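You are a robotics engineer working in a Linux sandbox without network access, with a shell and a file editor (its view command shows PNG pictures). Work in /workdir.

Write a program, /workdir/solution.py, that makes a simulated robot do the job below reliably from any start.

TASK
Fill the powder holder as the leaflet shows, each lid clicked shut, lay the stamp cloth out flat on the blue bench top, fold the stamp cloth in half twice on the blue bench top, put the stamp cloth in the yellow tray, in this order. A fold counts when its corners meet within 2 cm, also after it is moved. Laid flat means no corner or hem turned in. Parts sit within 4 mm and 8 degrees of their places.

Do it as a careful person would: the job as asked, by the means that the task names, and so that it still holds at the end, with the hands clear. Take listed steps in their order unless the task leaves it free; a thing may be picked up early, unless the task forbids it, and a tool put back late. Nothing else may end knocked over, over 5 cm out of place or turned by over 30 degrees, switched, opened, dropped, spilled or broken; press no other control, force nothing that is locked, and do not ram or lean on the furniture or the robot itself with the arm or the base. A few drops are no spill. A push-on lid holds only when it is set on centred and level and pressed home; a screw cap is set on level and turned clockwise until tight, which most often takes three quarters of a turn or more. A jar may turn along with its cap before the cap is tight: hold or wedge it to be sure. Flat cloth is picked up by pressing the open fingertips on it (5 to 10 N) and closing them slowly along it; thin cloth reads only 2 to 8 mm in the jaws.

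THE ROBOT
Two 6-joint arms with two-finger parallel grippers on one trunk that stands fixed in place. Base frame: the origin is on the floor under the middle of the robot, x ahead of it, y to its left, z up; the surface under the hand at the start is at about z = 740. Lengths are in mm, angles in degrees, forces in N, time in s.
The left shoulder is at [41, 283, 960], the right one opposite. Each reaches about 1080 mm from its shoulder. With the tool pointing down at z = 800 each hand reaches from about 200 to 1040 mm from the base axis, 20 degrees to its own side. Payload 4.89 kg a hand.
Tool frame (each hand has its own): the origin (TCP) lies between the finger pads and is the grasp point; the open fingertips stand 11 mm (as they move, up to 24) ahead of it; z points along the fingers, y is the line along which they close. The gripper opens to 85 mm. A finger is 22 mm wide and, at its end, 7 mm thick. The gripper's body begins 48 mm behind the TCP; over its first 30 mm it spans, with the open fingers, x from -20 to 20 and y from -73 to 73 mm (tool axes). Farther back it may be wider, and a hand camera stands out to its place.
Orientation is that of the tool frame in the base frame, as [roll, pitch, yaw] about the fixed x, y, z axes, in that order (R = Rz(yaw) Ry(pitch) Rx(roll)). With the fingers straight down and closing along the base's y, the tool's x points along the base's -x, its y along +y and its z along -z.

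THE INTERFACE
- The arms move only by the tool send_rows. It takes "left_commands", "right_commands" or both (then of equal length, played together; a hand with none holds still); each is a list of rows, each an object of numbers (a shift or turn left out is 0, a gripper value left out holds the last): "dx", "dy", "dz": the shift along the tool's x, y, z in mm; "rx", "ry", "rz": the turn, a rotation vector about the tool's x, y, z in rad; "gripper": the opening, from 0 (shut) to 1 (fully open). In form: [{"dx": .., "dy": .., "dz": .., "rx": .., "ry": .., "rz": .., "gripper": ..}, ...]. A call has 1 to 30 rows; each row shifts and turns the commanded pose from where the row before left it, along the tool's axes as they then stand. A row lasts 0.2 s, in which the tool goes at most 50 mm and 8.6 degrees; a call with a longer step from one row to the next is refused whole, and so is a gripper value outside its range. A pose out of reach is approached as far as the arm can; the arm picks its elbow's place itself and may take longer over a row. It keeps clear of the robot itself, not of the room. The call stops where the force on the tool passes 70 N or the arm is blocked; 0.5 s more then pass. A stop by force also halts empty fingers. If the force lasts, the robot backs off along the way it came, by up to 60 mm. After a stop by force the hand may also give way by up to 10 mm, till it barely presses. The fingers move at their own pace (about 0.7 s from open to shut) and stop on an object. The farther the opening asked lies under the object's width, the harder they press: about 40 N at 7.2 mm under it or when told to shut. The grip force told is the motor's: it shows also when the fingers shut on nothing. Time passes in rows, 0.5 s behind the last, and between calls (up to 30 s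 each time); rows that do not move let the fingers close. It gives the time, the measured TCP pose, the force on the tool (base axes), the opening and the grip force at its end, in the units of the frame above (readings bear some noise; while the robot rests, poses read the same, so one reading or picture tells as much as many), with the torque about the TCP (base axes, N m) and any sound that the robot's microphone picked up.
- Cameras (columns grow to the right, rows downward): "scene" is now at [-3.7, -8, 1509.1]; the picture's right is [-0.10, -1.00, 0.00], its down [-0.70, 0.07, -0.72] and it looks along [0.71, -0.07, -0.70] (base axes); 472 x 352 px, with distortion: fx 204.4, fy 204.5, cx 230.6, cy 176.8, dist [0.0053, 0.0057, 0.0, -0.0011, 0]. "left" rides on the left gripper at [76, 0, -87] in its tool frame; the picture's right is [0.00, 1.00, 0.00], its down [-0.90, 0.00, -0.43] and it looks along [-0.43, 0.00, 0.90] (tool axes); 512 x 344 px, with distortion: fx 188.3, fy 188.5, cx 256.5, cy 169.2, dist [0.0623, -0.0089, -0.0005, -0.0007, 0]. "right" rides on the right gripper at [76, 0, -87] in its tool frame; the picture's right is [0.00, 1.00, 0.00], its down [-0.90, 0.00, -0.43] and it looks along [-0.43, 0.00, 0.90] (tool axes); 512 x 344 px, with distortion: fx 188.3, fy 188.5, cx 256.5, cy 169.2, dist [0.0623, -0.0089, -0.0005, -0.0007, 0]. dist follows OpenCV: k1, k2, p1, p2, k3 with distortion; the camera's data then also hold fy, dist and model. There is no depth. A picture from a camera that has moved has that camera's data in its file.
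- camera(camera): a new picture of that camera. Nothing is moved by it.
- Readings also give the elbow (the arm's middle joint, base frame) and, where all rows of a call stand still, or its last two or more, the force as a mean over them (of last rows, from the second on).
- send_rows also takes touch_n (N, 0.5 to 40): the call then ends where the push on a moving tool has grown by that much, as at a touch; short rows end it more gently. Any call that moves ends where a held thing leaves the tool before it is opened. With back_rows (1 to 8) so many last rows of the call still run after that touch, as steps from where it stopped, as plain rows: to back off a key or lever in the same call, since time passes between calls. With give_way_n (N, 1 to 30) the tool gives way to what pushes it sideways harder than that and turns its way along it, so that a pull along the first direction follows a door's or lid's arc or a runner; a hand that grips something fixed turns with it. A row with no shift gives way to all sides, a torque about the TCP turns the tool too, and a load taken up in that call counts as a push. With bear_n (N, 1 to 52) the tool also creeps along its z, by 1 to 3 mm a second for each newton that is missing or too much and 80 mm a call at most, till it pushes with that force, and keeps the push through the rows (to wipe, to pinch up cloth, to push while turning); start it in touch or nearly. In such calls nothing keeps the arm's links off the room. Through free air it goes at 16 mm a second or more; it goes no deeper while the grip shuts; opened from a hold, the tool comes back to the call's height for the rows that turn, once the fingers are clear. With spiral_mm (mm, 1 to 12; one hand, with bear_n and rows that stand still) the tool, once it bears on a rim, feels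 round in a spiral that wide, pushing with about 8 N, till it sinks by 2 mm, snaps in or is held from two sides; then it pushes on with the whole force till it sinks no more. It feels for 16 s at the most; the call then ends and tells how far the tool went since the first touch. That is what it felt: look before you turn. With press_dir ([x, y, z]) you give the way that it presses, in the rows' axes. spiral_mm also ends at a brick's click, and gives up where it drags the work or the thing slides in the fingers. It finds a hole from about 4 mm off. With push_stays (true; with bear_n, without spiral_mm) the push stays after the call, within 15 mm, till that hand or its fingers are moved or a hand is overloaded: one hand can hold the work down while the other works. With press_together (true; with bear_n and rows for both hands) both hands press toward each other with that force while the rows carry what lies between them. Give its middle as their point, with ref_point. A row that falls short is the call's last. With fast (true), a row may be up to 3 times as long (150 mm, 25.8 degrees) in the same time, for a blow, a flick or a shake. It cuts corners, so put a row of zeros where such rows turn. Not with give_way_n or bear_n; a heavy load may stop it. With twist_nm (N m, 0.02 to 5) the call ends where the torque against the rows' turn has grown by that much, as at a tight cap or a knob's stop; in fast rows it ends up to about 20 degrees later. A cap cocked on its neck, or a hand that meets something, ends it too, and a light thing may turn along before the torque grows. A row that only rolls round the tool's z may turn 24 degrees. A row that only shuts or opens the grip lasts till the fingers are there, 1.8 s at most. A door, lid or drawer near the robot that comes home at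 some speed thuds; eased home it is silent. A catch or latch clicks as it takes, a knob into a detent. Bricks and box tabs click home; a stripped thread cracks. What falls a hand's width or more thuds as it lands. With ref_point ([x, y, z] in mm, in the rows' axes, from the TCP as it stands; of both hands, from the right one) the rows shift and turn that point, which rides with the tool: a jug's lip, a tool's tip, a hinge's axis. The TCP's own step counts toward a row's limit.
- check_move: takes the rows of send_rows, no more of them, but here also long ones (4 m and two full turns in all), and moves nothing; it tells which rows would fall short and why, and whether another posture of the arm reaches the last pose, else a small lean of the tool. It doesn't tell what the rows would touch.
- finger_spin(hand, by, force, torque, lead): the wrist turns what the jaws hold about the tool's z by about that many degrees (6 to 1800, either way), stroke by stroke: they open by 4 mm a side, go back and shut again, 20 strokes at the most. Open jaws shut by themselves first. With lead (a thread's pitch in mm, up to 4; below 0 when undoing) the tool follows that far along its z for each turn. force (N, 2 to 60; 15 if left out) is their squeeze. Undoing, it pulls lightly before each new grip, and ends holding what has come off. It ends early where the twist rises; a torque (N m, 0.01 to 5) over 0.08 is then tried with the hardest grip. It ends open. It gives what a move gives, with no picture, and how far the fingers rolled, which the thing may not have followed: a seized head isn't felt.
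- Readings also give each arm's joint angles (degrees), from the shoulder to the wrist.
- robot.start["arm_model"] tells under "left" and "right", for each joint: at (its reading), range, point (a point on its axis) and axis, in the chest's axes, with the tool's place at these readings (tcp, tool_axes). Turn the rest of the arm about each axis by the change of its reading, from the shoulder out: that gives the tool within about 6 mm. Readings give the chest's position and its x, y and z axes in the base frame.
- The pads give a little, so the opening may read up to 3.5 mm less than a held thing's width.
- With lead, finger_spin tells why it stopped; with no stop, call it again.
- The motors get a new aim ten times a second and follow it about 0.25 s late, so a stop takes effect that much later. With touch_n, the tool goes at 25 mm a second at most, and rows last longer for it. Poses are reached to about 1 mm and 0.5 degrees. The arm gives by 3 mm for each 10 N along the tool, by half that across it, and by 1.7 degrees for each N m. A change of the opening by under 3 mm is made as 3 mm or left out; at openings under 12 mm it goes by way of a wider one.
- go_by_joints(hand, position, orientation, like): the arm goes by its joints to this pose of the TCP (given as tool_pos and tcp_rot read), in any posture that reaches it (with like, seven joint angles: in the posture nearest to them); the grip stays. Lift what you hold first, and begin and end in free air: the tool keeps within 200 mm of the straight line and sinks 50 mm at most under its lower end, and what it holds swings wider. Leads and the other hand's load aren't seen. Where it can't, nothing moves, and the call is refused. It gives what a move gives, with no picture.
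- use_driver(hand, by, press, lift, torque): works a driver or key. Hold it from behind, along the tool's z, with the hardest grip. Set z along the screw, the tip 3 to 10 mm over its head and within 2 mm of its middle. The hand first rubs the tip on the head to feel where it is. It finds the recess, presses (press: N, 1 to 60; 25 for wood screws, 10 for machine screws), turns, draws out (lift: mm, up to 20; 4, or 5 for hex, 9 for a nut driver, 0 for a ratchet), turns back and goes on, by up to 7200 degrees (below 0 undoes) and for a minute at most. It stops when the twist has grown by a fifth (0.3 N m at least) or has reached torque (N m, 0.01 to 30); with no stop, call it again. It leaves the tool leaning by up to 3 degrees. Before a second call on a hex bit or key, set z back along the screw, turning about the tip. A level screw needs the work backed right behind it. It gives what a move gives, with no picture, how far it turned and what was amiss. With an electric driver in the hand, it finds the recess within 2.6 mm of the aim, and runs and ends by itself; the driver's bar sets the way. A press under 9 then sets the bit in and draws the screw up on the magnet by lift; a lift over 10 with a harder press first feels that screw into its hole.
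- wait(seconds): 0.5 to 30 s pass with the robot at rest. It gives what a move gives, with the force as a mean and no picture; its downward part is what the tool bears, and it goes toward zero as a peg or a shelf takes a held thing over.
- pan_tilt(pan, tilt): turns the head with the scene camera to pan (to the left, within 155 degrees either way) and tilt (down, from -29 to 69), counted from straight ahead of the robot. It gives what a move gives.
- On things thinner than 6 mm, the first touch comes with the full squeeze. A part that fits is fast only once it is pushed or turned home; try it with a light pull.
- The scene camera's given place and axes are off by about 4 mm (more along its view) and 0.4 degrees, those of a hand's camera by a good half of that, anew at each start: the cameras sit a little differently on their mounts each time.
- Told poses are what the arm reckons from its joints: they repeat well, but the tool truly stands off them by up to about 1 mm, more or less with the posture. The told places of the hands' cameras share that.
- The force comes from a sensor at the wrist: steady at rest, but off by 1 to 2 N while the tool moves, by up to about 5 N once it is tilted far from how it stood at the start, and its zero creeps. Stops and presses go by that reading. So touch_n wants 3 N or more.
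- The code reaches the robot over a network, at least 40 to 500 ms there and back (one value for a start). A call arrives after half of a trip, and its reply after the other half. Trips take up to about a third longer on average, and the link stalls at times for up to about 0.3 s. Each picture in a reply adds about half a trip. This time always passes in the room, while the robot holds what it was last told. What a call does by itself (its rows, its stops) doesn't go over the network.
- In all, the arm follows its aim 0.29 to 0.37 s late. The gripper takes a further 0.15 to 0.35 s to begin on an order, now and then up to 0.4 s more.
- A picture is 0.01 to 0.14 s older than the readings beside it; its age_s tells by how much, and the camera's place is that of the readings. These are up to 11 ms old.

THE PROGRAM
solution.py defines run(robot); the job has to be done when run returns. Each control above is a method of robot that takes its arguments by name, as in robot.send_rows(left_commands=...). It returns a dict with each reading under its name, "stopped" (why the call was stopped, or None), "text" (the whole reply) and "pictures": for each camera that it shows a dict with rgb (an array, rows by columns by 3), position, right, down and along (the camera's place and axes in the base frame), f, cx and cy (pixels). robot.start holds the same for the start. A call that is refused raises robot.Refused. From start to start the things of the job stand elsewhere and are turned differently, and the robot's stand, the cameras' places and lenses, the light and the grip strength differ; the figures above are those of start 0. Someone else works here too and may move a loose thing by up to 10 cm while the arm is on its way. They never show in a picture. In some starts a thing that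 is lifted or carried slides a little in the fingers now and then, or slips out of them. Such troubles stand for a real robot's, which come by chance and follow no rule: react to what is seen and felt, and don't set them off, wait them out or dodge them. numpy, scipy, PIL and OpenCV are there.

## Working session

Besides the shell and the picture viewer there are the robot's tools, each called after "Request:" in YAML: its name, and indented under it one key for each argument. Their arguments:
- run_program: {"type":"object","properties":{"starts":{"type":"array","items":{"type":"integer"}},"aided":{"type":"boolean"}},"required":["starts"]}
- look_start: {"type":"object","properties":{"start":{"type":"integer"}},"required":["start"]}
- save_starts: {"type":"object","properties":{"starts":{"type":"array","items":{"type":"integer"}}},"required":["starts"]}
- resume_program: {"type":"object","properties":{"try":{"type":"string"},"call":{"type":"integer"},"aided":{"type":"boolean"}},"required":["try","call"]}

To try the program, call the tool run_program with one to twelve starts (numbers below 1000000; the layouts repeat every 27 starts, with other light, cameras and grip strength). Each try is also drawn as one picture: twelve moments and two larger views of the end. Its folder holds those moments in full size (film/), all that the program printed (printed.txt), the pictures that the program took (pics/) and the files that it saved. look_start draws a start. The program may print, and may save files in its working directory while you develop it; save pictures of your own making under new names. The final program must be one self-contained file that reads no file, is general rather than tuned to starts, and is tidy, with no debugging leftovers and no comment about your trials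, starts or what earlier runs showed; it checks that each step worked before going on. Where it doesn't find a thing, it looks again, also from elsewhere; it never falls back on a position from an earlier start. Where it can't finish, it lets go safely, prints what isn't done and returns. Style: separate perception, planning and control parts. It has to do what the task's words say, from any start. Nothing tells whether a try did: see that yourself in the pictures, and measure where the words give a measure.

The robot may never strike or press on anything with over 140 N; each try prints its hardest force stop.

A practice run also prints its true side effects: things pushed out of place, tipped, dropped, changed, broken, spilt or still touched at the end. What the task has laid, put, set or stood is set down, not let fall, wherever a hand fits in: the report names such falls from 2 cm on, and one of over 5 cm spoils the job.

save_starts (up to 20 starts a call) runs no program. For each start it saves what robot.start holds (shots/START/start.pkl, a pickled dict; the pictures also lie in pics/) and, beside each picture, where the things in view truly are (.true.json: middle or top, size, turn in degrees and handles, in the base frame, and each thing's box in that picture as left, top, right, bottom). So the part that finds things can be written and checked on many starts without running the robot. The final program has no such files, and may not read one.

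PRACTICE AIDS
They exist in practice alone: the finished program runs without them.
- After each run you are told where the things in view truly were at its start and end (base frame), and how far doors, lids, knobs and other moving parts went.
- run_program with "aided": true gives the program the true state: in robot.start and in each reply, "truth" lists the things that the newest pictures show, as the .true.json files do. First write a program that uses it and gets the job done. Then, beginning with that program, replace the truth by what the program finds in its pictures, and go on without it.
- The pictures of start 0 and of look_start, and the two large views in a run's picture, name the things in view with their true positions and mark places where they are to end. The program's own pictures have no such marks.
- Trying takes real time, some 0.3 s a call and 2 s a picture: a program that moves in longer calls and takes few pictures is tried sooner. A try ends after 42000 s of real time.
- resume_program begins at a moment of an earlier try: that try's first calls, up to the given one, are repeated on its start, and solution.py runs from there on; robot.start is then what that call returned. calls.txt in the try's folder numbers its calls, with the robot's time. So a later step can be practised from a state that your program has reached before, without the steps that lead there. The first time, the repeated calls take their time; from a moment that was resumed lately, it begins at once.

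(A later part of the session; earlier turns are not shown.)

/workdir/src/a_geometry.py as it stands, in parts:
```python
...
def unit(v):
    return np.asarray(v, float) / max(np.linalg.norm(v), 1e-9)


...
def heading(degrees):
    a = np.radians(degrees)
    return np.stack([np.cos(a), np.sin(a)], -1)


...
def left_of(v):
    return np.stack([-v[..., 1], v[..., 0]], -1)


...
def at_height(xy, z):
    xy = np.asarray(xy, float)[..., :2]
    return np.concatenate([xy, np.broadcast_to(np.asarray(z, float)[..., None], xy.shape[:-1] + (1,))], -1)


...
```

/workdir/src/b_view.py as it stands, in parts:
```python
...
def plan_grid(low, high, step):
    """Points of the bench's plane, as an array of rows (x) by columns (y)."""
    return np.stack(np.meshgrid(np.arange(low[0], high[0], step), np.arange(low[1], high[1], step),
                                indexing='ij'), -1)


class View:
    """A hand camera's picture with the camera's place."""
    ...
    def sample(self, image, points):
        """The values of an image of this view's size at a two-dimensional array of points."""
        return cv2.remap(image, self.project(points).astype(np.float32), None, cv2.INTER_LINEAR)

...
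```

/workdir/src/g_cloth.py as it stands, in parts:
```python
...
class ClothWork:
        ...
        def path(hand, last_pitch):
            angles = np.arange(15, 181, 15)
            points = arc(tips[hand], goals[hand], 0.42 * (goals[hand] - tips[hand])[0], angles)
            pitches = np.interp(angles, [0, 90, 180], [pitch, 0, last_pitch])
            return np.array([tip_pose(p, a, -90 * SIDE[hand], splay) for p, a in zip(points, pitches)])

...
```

View /workdir/tmp/a.png

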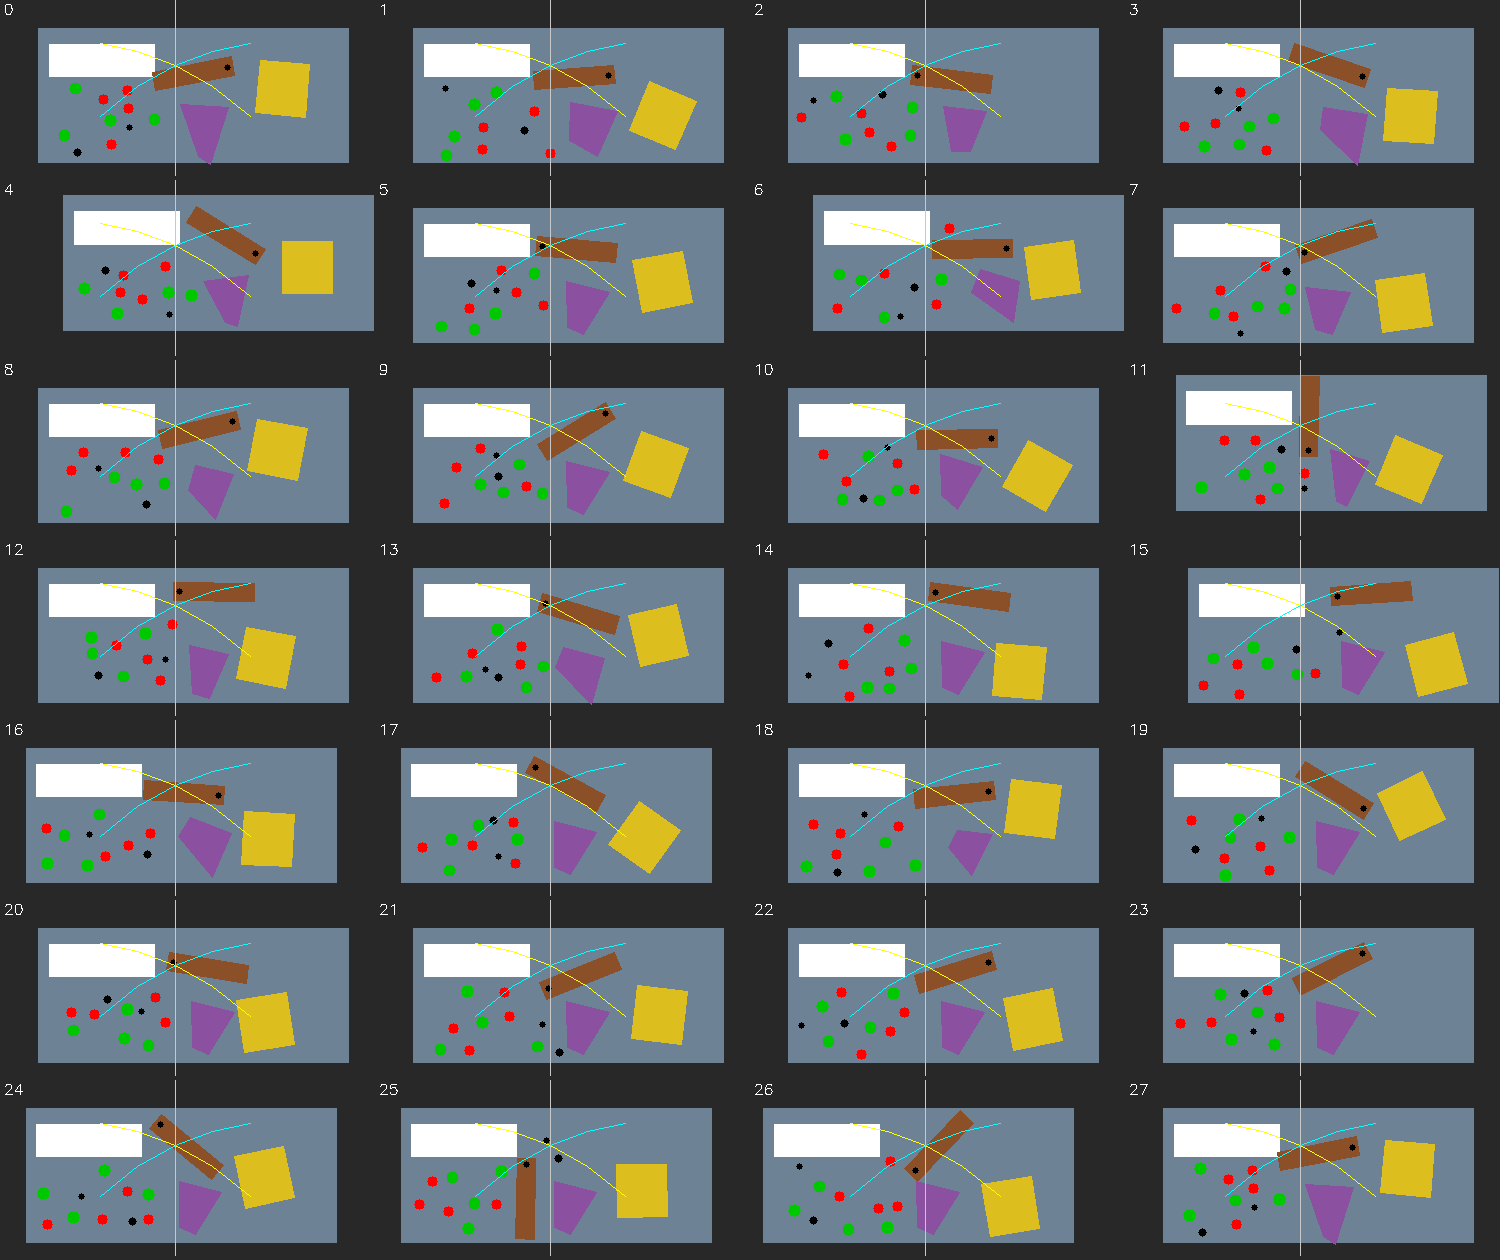

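```bash
cd /workdir
cat > tmp/d8.py <<'E'
import pickle,glob,re,json,numpy as np
def load():
    D={}
    for f in sorted(glob.glob('/workdir/runs/008_*/data.pkl')):
        D[int(re.findall(r'start(\d+)',f)[0])]=pickle.load(open(f,'rb'))
    return D
E
python3 - <<'E'
import sys; sys.path.insert(0,'tmp')
from d8 import *
import cv2
D=load(); d=D[114]
print([(s['tag'],s['cam']) for s in d['shots']])
print(d['truth'].get('powder leaflet'))
ims=[cv2.resize(np.uint8(s['pic']['rgb']),(512,344)) for s in d['shots'] if s['tag']!='cloth'][:15]
ims+= [ims[0]*0]*(15-len(ims))
cv2.imwrite('tmp/a.png',np.vstack([np.hstack(ims[k:k+3]) for k in range(0,15,3)])[...,::-1])
E
```

```text
[('survey', 'left'), ('survey', 'right'), ('survey', 'left'), ('survey', 'right'), ('survey', 'left'), ('survey', 'right'), ('cloth', 'right'), ('cloth', 'right'), ('white jar lid', 'left'), ('anti static dabber', 'left'), ('powder brush', 'left'), ('white powder jar', 'left'), ('hole0', 'left'), ('hole3', 'right'), ('hole5', 'right')]
{'name': 'powder leaflet', 'centre': [1089.0, 220.0, 873.0], 'size': [420.0, 193.0, 265.0], 'yaw': -90.0, 'tilt': 0, 'foot_top_z': [740.0, 1005.0]}
```

View /workdir/tmp/a.png

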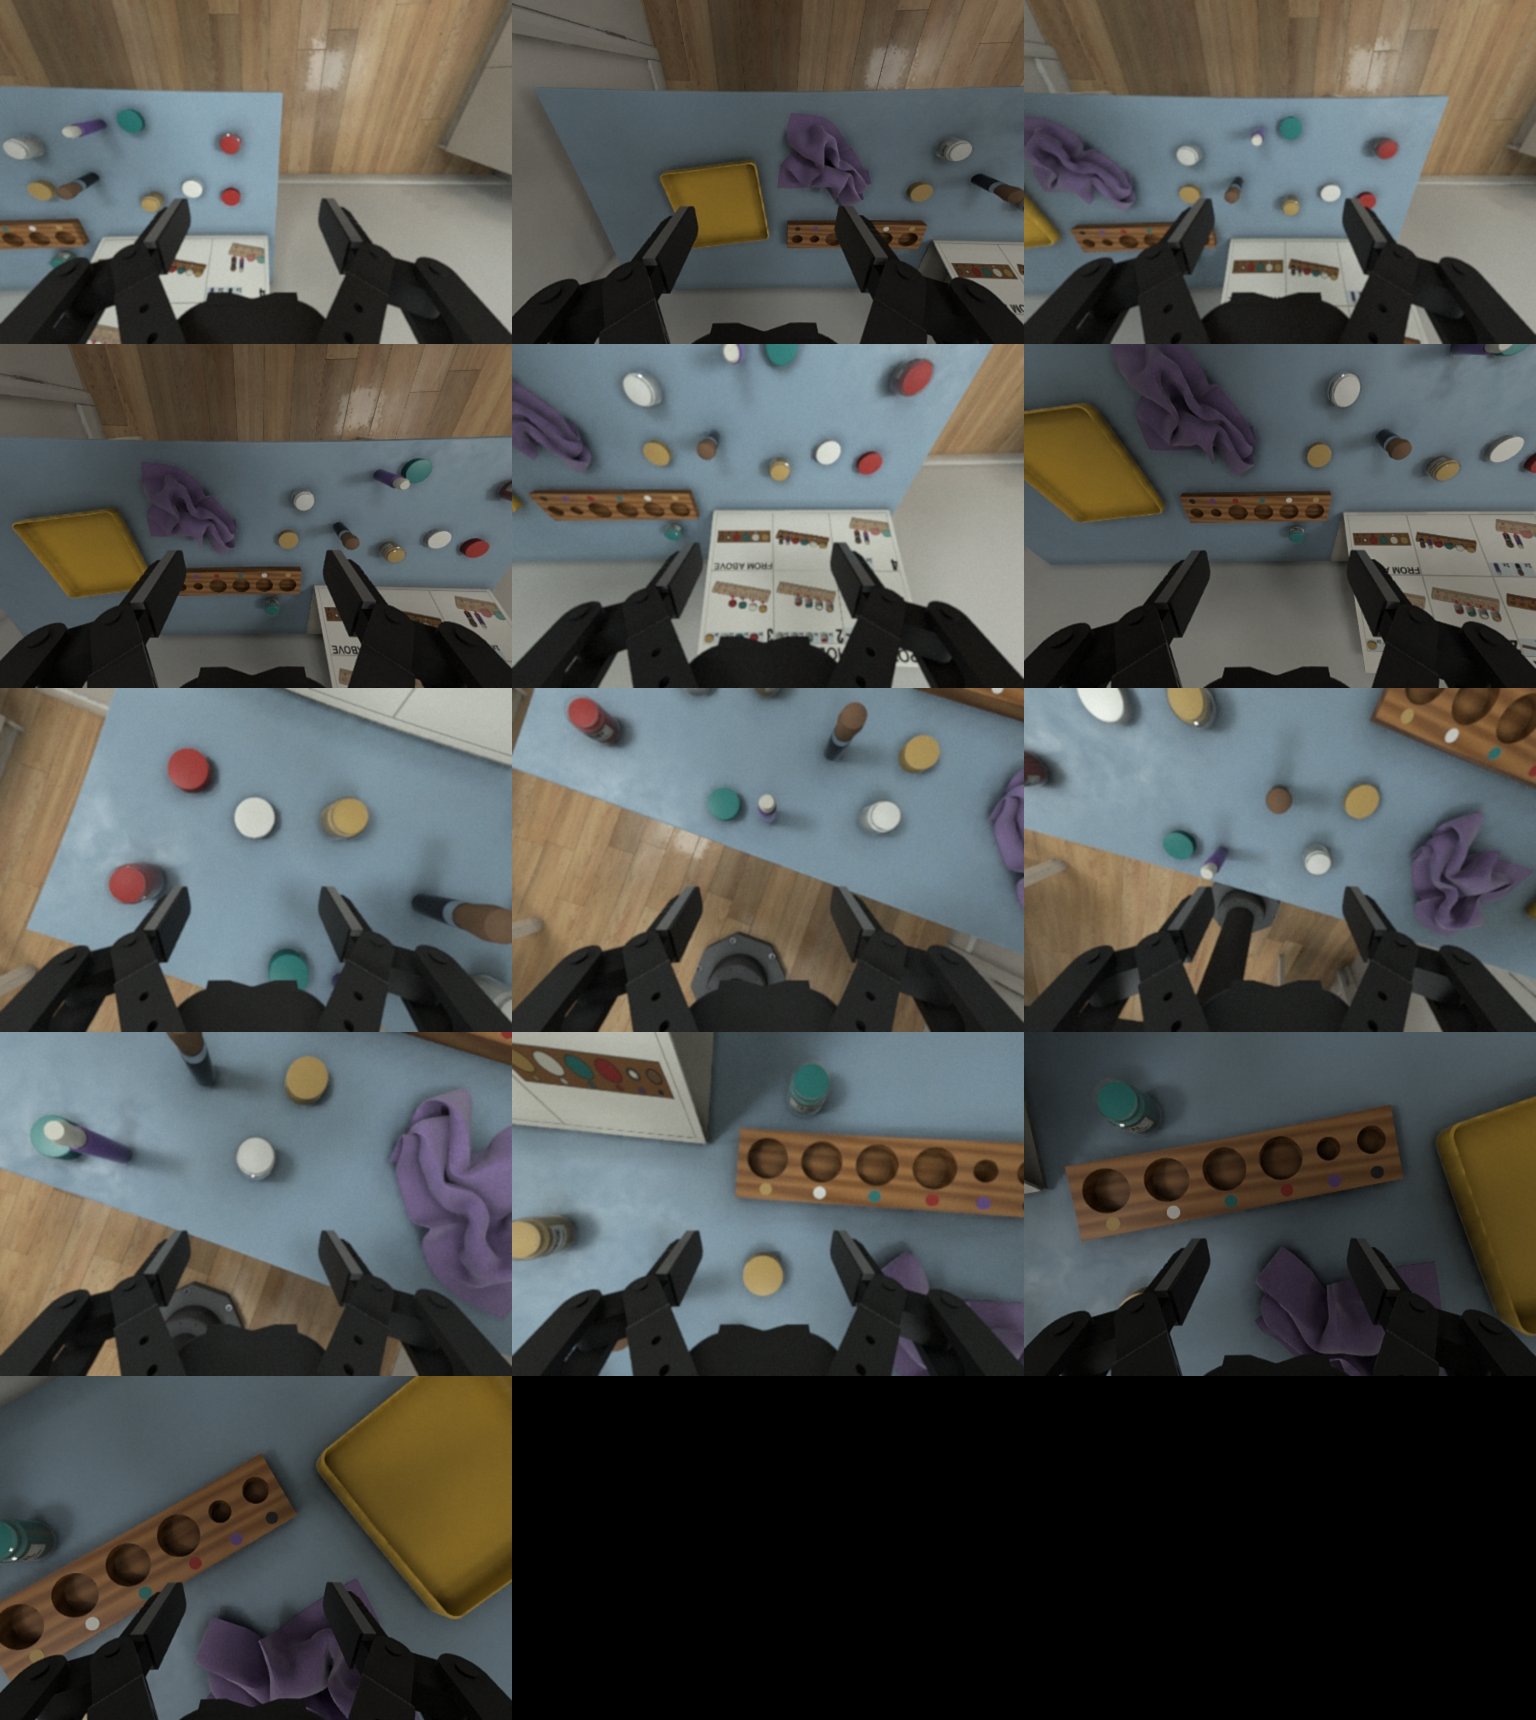

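```bash
cd /workdir; cat > tmp/lib.py <<'E'
import sys,glob; sys.path.insert(0,'/workdir/tmp')
from d8 import *
for f in sorted(glob.glob('/workdir/src/*.py')): exec(compile(open(f).read(),f,'exec'))
def views(d,tag=None):
    cast={}; out=[]
    for s in d['shots']:
        if s['tag']=='survey' or tag is None or s['tag']==tag:
            v=View(s['pic'],cast.get(s['cam'])); cast[s['cam']]=v.cast; v.tag=s['tag']; v.cam=s['cam']
            if tag is None or s['tag']==tag: out.append(v)
    return out
E
python3 - <<'E'
exec(open('tmp/lib.py').read())
D=load(); ims=[]; R={}
for s,d in D.items():
    V=views(d); H=d['truth']['powder holder']; u=heading(H['yaw']); c=np.array(H['centre'][:2])
    for v in V:
        if v.tag=='hole3':
            g=plan_grid((-50,-175),(50,175),.5); p=c+g[...,1:]*u+g[...,:1]*left_of(u)
            im=v.sample(v.rgb,at_height(p,758)); ims.append(np.clip(im*150/np.percentile(im,80),0,255)[::-1])
    if s==114:
        B=[]
        for n in('powder brush','anti static dabber','champagne powder jar'):
          for s2 in (114,119):
            t=D[s2]['truth'][n]; best=max(views(D[s2]),key=lambda v:(np.linalg.norm(v.origin[:2]-t['centre'][:2])/np.sum((v.origin-t['centre'])**2))*(v.sample(v.clear,np.array([[t['centre'],np.add(t['centre'],[0,0,36]),np.add(t['centre'],[0,0,-36])]])).min()>.9))
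            w=left_of(unit(best.origin[:2]-t['centre'][:2])); g=plan_grid((-15,-29),(85,29),.25)
            p=at_height(np.array(t['centre'][:2])+g[...,1:]*w,740+g[...,0]); im=best.sample(best.rgb,p)[::-1]; B.append(np.clip(im*1.5,0,255))
        B=np.hstack(B)
A=np.vstack([np.hstack(ims[k:k+2]) for k in range(0,8,2)]); B=np.pad(B,((0,0),(0,A.shape[1]-B.shape[1]),(0,0)))
cv2.imwrite('tmp/a.png',np.uint8(np.vstack([A,B]))[...,::-1])
E
```

```text
(no output)
```

View /workdir/tmp/a.png

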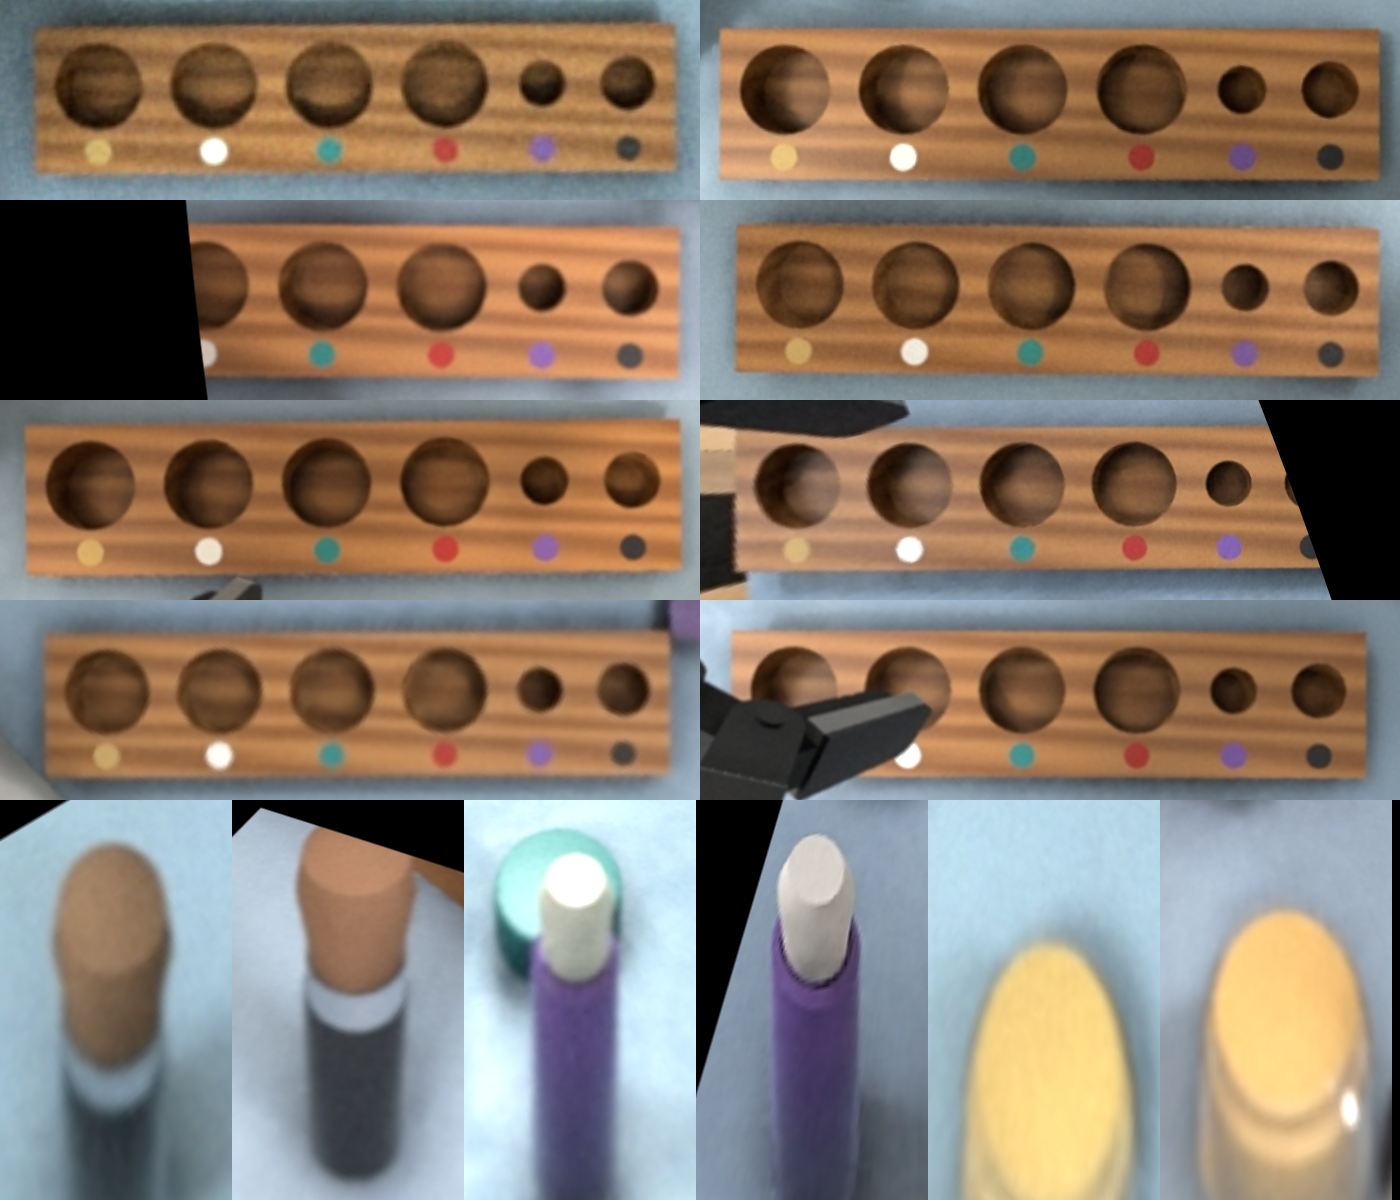

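```bash
cd /workdir; python3 - <<'E'
exec(open('tmp/lib.py').read())
D=load(); R={}
U=[-130,-72,-14,44,94,137]
for s,d in D.items():
    V=views(d); T=d['truth']; H=T['powder holder']; u=heading(H['yaw']); c=np.array(H['centre'][:2])
    pts={n:np.array([*t['centre'][:2],t['foot_top_z'][1]]) for n,t in T.items() if any(k in n for k in('jar','dabber','brush'))}
    for k in range(6): pts['dot%d'%k]=at_height(c+U[k]*u-27*left_of(u),758)
    pts['wood']=at_height(c-43*u-22*left_of(u),758); L=T.get('powder leaflet')
    if L: pts['leaf']=np.array([L['centre'][0]-88,L['centre'][1]+68,752])
    for v in V:
        for n,p in pts.items():
            if 'dot' in n and 'hole' not in v.tag: continue
            q=p[None,None]
            if v.sample(v.clear,q)[0,0]>.99 and unit(v.origin-p)[2]>.7: R.setdefault(n,[]).append(v.sample(v.colour,q)[0,0])
for n,a in R.items(): print(n.ljust(22),len(a),*[np.percentile(a,q,axis=0).round(2) for q in(50,8,92)])
E
```

```text
white powder jar       77 [ 0.14 -0.12  0.33] [ 0.13 -0.12  0.25] [ 0.15 -0.11  0.4 ]
teal powder jar        65 [-0.56 -0.11 -0.41] [-0.63 -0.12 -0.52] [-0.4  -0.1  -0.29]
ruby powder jar        70 [ 1.02 -0.14 -0.54] [ 0.87 -0.17 -0.73] [ 1.11 -0.11 -0.37]
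powder brush           63 [ 0.37 -0.31 -0.49] [ 0.35 -0.33 -0.61] [ 0.38 -0.29 -0.34]
gold jar lid           79 [ 0.3  -0.51 -0.03] [ 0.26 -0.54 -0.15] [ 0.32 -0.36  0.14]
white jar lid          78 [ 0.14 -0.12  0.38] [ 0.13 -0.13  0.3 ] [ 0.15 -0.11  0.46]
teal jar lid           80 [-0.57 -0.11 -0.39] [-0.7  -0.12 -0.53] [-0.29 -0.1  -0.09]
red jar lid            96 [ 1.07 -0.15 -0.57] [ 0.76 -0.17 -0.67] [ 1.14 -0.12 -0.26]
leaf                   30 [ 0.15 -0.14  0.18] [ 0.14 -0.15 -0.02] [ 0.15 -0.12  0.27]
champagne powder jar   81 [ 0.3  -0.51 -0.08] [ 0.27 -0.54 -0.16] [ 0.31 -0.48  0.01]
anti static dabber     61 [ 0.14 -0.14  0.3 ] [ 0.12 -0.16  0.19] [ 0.16 -0.11  0.41]
wood                   67 [ 0.47 -0.52 -0.29] [ 0.44 -0.55 -0.49] [ 0.49 -0.45 -0.16]
dot0                   23 [ 0.31 -0.51 -0.09] [ 0.29 -0.55 -0.28] [ 0.41 -0.47  0.13]
dot1                   26 [ 0.15 -0.12  0.37] [ 0.13 -0.23 -0.05] [ 0.27 -0.11  0.46]
dot3                   33 [ 1.01 -0.18 -0.55] [ 0.77 -0.36 -0.67] [ 1.07 -0.14 -0.39]
dot4                   25 [ 0.4   0.38 -0.27] [ 0.38  0.26 -0.38] [ 0.42  0.41 -0.2 ]
dot2                   30 [-0.5  -0.13 -0.36] [-0.59 -0.31 -0.49] [ 0.21 -0.11 -0.29]
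dot5                   23 [ 0.16 -0.11 -0.94] [ 0.13 -0.29 -1.11] [ 0.34 -0.08 -0.82]
```

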